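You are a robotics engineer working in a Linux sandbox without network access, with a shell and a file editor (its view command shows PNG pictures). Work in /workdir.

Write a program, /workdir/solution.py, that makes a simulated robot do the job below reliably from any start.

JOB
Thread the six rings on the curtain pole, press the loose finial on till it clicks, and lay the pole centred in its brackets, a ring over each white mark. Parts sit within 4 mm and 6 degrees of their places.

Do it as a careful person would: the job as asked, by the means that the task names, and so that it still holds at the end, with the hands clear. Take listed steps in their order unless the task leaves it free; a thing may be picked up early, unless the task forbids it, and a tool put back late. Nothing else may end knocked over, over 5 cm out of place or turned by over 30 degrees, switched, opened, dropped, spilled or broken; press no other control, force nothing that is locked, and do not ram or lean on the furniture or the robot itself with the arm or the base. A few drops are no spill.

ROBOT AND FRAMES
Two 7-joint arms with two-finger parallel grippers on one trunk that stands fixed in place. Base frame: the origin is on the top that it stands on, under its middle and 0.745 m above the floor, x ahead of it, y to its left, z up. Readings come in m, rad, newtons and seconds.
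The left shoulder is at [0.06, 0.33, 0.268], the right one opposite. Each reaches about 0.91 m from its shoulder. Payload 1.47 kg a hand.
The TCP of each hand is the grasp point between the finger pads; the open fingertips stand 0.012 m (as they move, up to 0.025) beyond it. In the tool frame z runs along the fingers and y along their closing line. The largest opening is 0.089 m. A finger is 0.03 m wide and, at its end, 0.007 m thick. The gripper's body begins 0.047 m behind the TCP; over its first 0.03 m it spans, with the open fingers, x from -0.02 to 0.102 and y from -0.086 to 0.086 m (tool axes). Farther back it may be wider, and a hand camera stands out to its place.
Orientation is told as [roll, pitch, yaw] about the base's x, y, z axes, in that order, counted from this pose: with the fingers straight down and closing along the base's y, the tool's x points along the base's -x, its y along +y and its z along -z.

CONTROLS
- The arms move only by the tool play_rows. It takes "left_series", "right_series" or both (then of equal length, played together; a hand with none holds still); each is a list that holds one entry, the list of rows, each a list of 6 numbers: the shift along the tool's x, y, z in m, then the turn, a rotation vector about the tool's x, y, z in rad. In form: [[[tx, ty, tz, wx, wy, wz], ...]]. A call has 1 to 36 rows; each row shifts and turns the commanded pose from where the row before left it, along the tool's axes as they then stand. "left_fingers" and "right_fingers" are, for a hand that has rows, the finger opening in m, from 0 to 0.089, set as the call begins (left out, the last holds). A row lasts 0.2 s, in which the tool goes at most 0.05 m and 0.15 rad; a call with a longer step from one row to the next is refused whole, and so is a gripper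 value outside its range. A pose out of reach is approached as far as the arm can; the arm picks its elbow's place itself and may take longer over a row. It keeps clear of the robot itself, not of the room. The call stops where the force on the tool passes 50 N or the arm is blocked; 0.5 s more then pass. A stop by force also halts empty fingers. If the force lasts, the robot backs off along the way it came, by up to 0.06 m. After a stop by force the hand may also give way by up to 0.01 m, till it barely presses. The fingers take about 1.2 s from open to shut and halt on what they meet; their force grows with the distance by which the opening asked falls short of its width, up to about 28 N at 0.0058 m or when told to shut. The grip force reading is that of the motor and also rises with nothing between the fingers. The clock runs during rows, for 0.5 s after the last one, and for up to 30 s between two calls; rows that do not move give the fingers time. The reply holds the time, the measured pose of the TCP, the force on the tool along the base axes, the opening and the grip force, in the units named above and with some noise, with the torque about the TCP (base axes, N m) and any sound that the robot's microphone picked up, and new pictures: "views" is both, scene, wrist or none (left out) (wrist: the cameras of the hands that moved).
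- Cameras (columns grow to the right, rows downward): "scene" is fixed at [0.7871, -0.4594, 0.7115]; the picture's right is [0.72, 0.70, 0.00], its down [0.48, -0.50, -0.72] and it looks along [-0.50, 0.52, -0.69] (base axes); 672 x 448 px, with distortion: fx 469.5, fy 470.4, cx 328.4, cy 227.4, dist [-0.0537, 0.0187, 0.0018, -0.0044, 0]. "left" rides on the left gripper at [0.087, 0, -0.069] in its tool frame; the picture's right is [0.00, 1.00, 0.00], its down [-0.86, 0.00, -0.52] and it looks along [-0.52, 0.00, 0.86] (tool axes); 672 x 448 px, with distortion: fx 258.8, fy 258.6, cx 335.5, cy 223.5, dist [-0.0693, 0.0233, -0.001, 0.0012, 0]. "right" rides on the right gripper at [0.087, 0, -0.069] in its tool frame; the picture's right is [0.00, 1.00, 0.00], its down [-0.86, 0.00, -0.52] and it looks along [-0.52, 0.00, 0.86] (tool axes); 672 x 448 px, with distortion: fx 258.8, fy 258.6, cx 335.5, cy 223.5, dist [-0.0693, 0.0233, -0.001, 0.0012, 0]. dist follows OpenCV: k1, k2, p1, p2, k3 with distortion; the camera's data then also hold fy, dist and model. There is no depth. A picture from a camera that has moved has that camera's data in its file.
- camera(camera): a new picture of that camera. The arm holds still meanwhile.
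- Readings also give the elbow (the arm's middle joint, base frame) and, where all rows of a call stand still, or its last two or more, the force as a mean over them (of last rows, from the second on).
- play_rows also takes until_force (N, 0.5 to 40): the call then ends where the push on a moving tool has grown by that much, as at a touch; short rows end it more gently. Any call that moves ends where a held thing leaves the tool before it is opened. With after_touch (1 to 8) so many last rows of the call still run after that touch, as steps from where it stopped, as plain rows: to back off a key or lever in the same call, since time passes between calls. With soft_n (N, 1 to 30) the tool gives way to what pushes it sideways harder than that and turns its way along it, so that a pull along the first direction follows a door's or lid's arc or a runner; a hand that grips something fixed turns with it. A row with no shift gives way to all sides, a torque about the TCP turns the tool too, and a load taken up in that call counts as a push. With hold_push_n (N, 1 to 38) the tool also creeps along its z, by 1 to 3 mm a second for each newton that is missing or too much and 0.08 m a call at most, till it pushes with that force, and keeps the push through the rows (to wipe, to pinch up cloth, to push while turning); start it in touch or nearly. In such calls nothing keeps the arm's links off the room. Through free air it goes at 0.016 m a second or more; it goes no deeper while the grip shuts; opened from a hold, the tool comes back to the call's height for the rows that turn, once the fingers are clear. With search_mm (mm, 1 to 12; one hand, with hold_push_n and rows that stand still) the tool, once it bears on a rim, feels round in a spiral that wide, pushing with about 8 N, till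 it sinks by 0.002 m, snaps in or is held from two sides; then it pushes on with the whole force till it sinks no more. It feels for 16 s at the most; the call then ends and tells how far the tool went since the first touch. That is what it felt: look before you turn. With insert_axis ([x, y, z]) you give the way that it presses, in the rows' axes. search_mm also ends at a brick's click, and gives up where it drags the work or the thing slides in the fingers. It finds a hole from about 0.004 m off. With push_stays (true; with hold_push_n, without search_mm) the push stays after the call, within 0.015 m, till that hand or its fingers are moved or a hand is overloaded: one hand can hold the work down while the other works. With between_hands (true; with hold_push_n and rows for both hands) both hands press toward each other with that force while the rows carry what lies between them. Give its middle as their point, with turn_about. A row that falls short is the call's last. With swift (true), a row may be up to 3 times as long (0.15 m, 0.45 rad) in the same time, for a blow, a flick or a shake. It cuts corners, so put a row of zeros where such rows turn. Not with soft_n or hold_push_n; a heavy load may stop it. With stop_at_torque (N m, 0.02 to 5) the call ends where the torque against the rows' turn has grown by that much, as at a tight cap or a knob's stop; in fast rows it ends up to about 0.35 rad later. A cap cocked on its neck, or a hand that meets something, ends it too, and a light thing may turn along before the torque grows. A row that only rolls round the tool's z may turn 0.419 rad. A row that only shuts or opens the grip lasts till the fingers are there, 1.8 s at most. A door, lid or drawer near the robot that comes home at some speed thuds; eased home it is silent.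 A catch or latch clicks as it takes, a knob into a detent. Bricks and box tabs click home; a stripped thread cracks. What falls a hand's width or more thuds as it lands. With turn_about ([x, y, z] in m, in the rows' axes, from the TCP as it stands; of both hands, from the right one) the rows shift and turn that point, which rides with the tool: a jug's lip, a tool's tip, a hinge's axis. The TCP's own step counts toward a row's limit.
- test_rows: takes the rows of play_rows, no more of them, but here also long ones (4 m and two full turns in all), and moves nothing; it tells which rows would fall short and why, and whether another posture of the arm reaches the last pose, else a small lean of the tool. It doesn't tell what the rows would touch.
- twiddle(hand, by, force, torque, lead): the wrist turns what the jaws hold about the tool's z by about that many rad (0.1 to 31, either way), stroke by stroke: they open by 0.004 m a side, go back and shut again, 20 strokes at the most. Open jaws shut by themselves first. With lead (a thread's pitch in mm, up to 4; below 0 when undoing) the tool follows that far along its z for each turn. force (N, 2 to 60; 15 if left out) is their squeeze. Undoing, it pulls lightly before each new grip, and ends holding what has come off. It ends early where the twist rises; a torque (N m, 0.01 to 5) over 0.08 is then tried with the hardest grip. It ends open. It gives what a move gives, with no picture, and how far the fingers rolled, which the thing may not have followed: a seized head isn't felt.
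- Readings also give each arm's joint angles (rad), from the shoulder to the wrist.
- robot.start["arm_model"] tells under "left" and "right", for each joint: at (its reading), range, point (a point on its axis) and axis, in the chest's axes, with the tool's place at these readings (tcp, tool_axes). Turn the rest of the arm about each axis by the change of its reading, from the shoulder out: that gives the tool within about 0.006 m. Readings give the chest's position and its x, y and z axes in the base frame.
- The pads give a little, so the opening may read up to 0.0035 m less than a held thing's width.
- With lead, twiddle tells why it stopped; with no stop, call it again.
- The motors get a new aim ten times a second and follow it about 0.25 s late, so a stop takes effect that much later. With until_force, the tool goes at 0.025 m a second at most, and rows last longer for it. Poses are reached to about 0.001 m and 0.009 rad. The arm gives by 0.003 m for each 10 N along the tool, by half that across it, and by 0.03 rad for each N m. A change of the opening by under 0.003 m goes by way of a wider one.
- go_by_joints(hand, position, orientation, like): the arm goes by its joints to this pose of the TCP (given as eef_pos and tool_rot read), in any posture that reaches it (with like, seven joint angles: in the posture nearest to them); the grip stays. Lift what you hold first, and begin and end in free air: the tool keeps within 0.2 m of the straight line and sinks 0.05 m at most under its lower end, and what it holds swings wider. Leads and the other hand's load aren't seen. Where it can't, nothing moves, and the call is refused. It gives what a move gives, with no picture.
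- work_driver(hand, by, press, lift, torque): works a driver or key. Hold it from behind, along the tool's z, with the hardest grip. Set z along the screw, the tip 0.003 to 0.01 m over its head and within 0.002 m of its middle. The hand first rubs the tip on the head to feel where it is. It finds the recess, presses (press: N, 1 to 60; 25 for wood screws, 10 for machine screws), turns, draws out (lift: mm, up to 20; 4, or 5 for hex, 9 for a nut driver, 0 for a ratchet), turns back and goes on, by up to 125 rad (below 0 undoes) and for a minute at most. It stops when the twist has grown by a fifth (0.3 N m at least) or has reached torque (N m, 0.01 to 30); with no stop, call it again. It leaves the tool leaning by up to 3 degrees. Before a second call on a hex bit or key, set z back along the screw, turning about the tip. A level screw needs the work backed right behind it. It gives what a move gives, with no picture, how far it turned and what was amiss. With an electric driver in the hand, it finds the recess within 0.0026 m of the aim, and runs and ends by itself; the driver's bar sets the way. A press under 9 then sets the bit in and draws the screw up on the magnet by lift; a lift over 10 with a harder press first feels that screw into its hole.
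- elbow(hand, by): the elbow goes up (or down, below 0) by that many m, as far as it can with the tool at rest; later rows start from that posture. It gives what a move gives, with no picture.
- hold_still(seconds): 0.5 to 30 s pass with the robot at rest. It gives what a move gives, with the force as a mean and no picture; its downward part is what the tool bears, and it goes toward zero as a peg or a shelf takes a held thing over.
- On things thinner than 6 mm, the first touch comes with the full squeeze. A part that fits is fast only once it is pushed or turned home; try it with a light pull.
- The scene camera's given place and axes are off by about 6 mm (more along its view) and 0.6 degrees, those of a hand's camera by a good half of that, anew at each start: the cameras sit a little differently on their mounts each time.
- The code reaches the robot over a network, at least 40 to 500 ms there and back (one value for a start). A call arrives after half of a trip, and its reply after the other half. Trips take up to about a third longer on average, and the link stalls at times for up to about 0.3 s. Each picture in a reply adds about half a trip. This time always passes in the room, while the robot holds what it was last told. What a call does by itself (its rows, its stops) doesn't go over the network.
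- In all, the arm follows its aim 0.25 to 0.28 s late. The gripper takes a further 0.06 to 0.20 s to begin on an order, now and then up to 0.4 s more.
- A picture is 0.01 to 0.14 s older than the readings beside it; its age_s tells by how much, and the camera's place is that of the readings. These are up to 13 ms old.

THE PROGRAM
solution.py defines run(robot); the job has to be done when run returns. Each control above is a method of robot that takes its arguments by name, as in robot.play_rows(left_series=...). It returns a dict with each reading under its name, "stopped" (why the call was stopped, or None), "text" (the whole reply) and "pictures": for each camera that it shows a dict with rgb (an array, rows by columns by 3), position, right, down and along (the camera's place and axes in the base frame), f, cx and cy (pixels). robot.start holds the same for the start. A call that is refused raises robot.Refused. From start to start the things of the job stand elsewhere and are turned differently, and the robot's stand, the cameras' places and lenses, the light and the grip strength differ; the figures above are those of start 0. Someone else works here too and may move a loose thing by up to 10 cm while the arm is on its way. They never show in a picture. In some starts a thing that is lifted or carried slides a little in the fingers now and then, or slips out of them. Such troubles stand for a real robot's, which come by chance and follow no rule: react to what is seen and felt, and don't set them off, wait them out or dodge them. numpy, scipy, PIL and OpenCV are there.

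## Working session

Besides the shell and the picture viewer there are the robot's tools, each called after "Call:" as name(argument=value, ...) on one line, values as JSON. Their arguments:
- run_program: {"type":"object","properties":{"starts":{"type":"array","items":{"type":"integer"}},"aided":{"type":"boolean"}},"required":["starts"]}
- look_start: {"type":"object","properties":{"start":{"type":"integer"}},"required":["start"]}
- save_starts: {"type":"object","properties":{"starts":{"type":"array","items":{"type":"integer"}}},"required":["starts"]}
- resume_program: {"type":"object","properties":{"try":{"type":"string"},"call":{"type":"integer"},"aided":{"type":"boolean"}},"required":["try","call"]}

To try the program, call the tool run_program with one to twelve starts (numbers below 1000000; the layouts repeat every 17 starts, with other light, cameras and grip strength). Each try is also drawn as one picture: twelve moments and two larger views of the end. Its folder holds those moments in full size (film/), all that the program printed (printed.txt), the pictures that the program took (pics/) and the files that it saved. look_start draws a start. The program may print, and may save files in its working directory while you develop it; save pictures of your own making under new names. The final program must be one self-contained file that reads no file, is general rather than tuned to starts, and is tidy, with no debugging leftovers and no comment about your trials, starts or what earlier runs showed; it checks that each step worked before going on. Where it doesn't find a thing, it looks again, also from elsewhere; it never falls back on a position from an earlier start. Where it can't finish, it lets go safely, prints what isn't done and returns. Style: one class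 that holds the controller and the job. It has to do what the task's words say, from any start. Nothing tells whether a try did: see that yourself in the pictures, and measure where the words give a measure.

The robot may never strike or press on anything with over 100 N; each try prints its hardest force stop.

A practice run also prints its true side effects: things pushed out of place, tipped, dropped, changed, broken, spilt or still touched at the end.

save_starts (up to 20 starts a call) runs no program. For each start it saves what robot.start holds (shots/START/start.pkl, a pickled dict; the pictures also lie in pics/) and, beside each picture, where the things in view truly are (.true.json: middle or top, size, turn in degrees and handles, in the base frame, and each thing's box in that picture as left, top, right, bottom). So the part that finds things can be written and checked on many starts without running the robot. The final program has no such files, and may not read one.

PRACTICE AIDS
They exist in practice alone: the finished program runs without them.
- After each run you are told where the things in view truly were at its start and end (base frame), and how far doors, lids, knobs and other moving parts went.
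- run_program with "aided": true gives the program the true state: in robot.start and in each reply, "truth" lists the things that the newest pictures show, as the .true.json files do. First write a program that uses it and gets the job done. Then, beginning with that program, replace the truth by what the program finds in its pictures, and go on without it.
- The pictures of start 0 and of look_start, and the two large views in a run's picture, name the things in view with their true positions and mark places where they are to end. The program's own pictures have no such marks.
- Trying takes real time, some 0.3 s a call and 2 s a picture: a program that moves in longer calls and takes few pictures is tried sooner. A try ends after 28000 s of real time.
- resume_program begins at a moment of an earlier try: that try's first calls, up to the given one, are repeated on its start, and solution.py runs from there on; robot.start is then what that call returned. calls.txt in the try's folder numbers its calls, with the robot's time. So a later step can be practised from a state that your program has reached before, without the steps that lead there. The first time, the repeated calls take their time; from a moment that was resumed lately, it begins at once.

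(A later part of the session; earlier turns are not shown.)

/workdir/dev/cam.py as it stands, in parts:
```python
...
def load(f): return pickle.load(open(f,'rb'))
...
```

View /workdir/tmp/a.png

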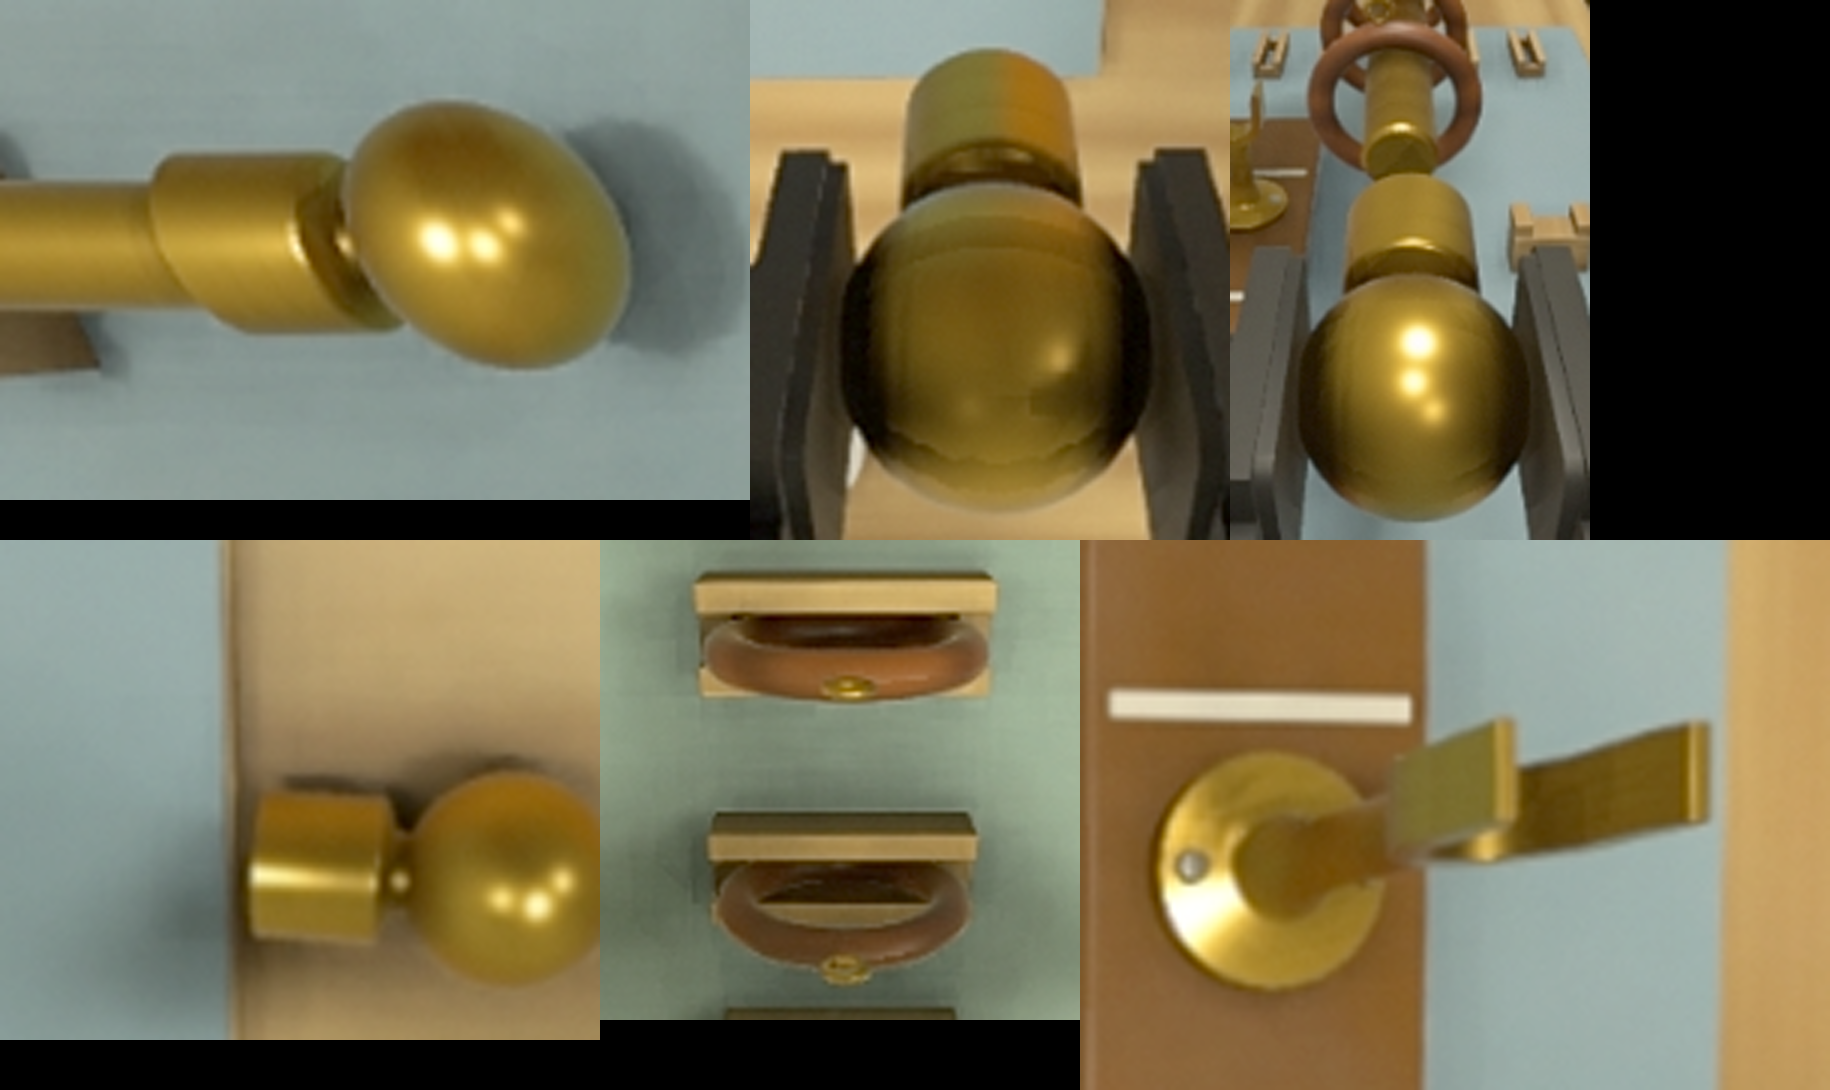

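View /workdir/tmp/b.png

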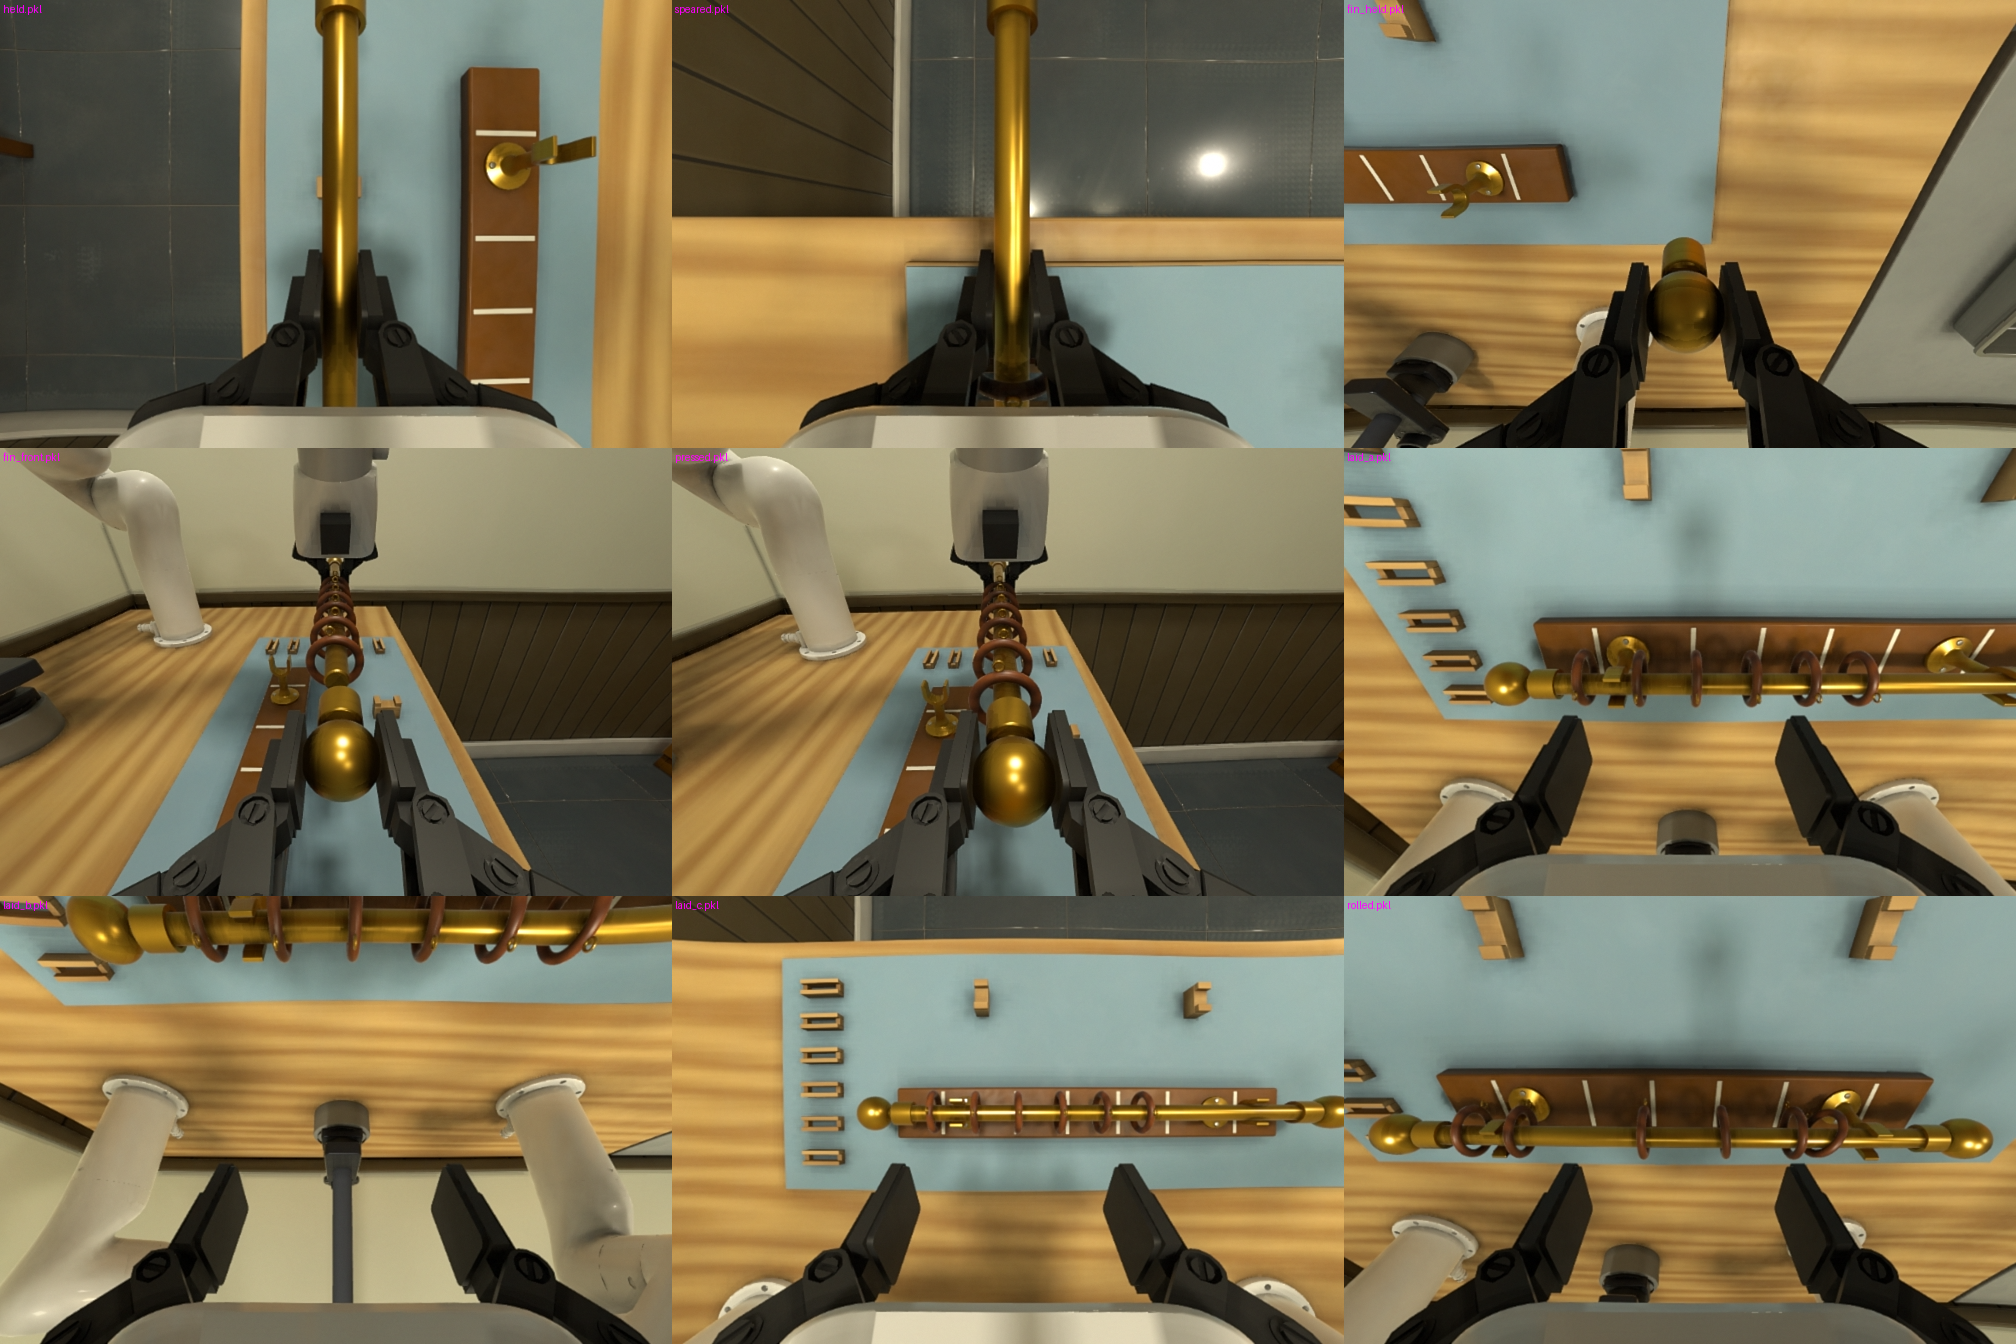

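```bash
cd /workdir && python3 dev/t4.py
```

```text
14 [ 0.11 -0.69  0.22 -0.57 -1.46] [   7.68  209.46 -192.29   11.31 -210.13   16.4 ] ok 0.44 rms 0.42
10 [-0.14 -0.13  0.67 -0.28 -0.02] [   7.72  209.7  -192.26   10.92 -209.96   16.17] ok 0.36 rms 0.48
0 [-0.05 -0.24  0.27  0.12  0.32] [   7.56  209.67 -192.34   11.09 -209.82   16.35] ok 0.40 rms 0.41
15 [ 0.08 -0.21  0.68 -0.78 -1.29] [   7.43  209.35 -192.8    10.47 -209.85   15.97] ok 0.31 rms 0.41
14 0 [  -1.78   -0.97    1.16   19.55 -116.01    0.01   -0.24] ok 0.72 rms 0.42
14 3 [-0.53 -0.67  1.78 -1.37 -5.38 -0.77 -0.02] ok 0.49 rms 0.42
14 5 [ -0.51  -0.86   0.45   6.81 -12.75   0.39  -0.12] ok 0.59 rms 0.40
10 0 [ -1.26   0.06   0.76  14.33 -96.18   0.12  -0.26] ok 0.70 rms 0.43
10 3 [-0.18  0.51  1.92 -7.64  7.95 -0.2  -0.05] ok 0.56 rms 0.39
10 5 [-0.49  0.43  1.84 -1.67 12.76  0.3  -0.2 ] ok 0.60 rms 0.35
0 0 [  -1.     -0.76    2.02    6.98 -102.93    0.11   -0.12] ok 0.55 rms 0.48
0 3 [-0.79 -0.18  4.35  8.99 27.98 -1.95  0.62] ok 0.38 rms 0.48
0 5 [-0.05 -0.68  2.91 21.06 47.93 -0.52  0.12] ok 0.64 rms 0.50
15 0 [ -1.2   -0.14   1.11   0.69 -88.5    0.17  -0.52] ok 0.65 rms 0.40
15 3 [-0.86  0.81  2.12 22.12 75.2  -0.84  0.75] ok 0.55 rms 0.52
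15 5 [-0.84  0.19  1.52 -2.48 -6.63  0.15 -0.48] ok 0.38 rms 0.38
```

View /workdir/tmp/a.png

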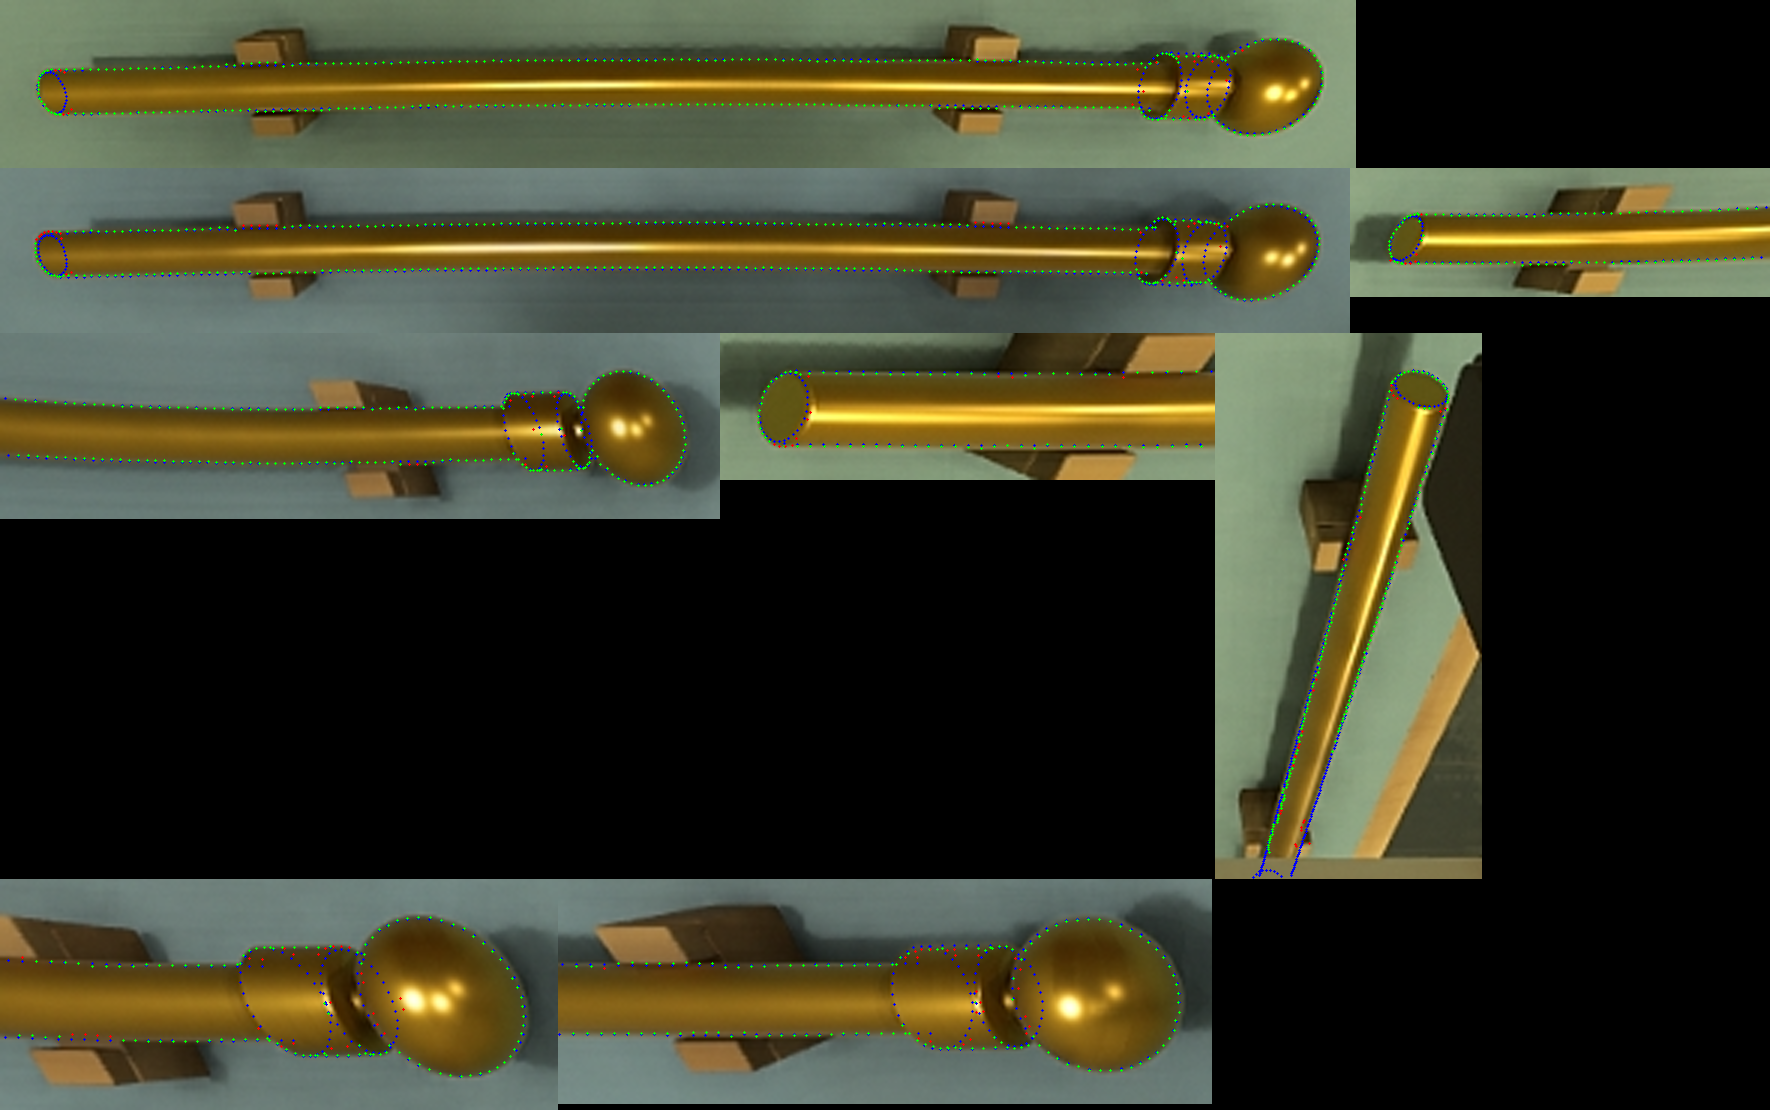

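View /workdir/tmp/b.png

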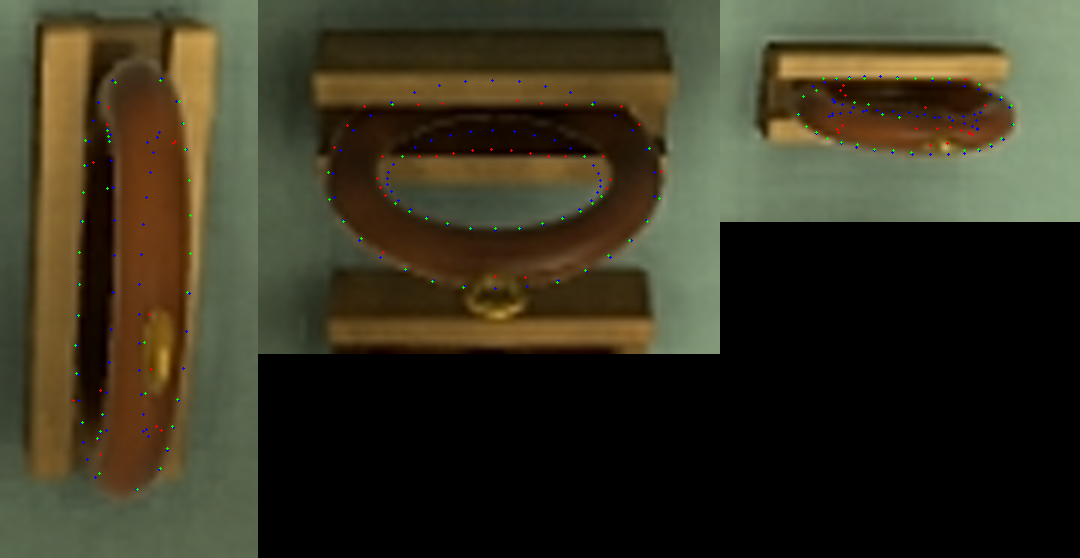

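```bash
cd /workdir
python3 - <<'E'
import json,pickle,glob,numpy as np
for s in range(17):
    d=pickle.load(open(f'shots/{s}/start.pkl','rb')); T={}
    for f in glob.glob(f'shots/{s}/pics/*.true.json'):
        for t in json.load(open(f))['things']: T[t['name']]=t
    b=np.array(T['curtain batten']['centre']); f=T.get('loose finial')
    print(s,b[:2],'fin',None if f is None else ((np.array(f['centre'])-[b[0],b[1],0]).round(3),f['tilt']),'scene',np.round(d['pictures']['scene']['position'],2),'L',np.round(d['left_eef_pos'],2),'R',np.round(d['right_eef_pos'],2))
print([ (j['range']) for j in d['arm_model']['right']['joints']] if 'joints' in d['arm_model']['right'] else d['arm_model']['right'])
print(d.keys())
E
```

```text
0 [ 0.295 -0.09 ] fin (array([-0.085, -0.059,  0.037]), 0) scene [ 0.79 -0.46  0.71] L [0.45 0.41 0.33] R [ 0.46 -0.05  0.35]
1 [ 0.395 -0.09 ] fin (array([ 0.068, -0.093,  0.037]), 0) scene [ 1.04 -0.27  1.13] L [0.4  0.24 0.29] R [ 0.45 -0.09  0.27]
2 [ 0.395 -0.14 ] fin (array([-0.044, -0.358,  0.037]), 0) scene [ 0.92 -0.38  0.81] L [0.39 0.24 0.31] R [ 0.45 -0.12  0.27]
3 [ 0.345 -0.14 ] fin (array([-0.061, -0.291,  0.037]), 0) scene [ 0.98 -0.26  0.68] L [0.41 0.22 0.32] R [ 0.37 -0.14  0.31]
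4 [ 0.395 -0.09 ] fin (array([ 0.085, -0.287,  0.037]), 0) scene [ 1.03 -0.15  0.74] L [0.46 0.37 0.27] R [ 0.39 -0.06  0.34]
5 [ 0.395 -0.14 ] fin (array([ 0.139, -0.304,  0.037]), 0) scene [ 1.03 -0.13  0.73] L [0.4  0.23 0.26] R [ 0.44 -0.15  0.28]
6 [ 0.395 -0.09 ] fin (array([-0.04 , -0.448,  0.028]), 0) scene [ 1.08 -0.34  0.68] L [0.37 0.28 0.33] R [ 0.38 -0.1   0.33]
7 [ 0.345 -0.09 ] fin (array([ 0.047, -0.285,  0.037]), 0) scene [ 0.96 -0.34  0.69] L [0.48 0.43 0.3 ] R [ 0.38 -0.08  0.29]
8 [ 0.395 -0.14 ] fin (array([-0.08 , -0.076,  0.037]), 0) scene [ 0.73 -0.43  0.86] L [0.41 0.21 0.26] R [ 0.37 -0.14  0.33]
9 [ 0.345 -0.19 ] fin (array([ 0.106, -0.288,  0.037]), 0) scene [ 1.23 -0.28  0.95] L [0.41 0.21 0.29] R [ 0.42 -0.2   0.29]
10 [ 0.345 -0.14 ] fin (array([ 0.056, -0.421,  0.015]), 82) scene [ 1.05 -0.1   0.69] L [0.41 0.21 0.25] R [ 0.39 -0.07  0.32]
11 [ 0.345 -0.19 ] fin (array([ 0.071, -0.188,  0.037]), 0) scene [ 0.92 -0.23  0.76] L [0.42 0.2  0.28] R [ 0.44 -0.15  0.28]
12 [ 0.345 -0.09 ] fin (array([ 0.008, -0.349,  0.037]), 0) scene [0.87 0.15 0.8 ] L [0.43 0.32 0.28] R [ 0.39 -0.03  0.3 ]
13 [ 0.395 -0.14 ] fin (array([-0.071, -0.152,  0.037]), 0) scene [ 1.17 -0.42  0.99] L [0.39 0.25 0.32] R [ 0.45 -0.1   0.28]
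14 [ 0.295 -0.14 ] fin (array([ 0.113, -0.368,  0.037]), 0) scene [ 0.93 -0.23  0.74] L [0.4  0.23 0.27] R [ 0.37 -0.12  0.3 ]
15 [ 0.395 -0.14 ] fin (array([ 0.017, -0.462,  0.028]), 0) scene [ 1.1  -0.26  0.73] L [0.36 0.16 0.35] R [ 0.45 -0.1   0.26]
16 [ 0.395 -0.04 ] fin (array([ 0.086, -0.342,  0.037]), 0) scene [ 1.32 -0.29  0.9 ] L [0.36 0.3  0.35] R [ 0.46 -0.06  0.27]
{'at': [0.50004, 0.0103, 0.09233, 1.89857, -0.00105, 1.23273, -2.54888], 'range': [[-3.05433, 3.05433], [-2.02458, 2.05949], [-3.05433, 3.05433], [-0.05236, 3.15905], [-3.05433, 3.05433], [-1.65806, 3.10669], [-3.05433, 3.05433]], 'point': [[0.06, -0.33, 0.0], [0.06, -0.33, 0.0], [0.0626, -0.3286, 0.293], [0.1062, -0.2993, 0.2925], [0.3956, -0.1045, 0.252], [0.3956, -0.1045, 0.252], [0.4586, -0.062, 0.155]], 'axis': [[0.0, 0.0, 1.0], [-0.4794, 0.8776, 0.0], [0.009, 0.0049, 0.9999], [-0.5583, 0.8296, 0.0009], [0.7825, 0.527, -0.3316], [-0.5586, 0.8294, -0.0001], [0.0, -0.0001, -1.0]], 'slides': [False, False, False, False, False, False, False], 'tcp': [0.4586, -0.062, 0.0052], 'tool_axes': [[-1.0, 0.0001, 0.0], [0.0001, 1.0, -0.0001], [0.0, -0.0001, -1.0]]}
dict_keys(['stopped', 'text', 'clock', 'left_eef_pos', 'left_tool_rot', 'left_ft_force', 'left_moment', 'left_width', 'left_grip_force', 'left_joint angles', 'left_elbow', 'right_eef_pos', 'right_tool_rot', 'right_ft_force', 'right_moment', 'right_width', 'right_grip_force', 'right_joint angles', 'right_elbow', 'chest position', 'chest axes', 'pictures', 'arm_model'])
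```

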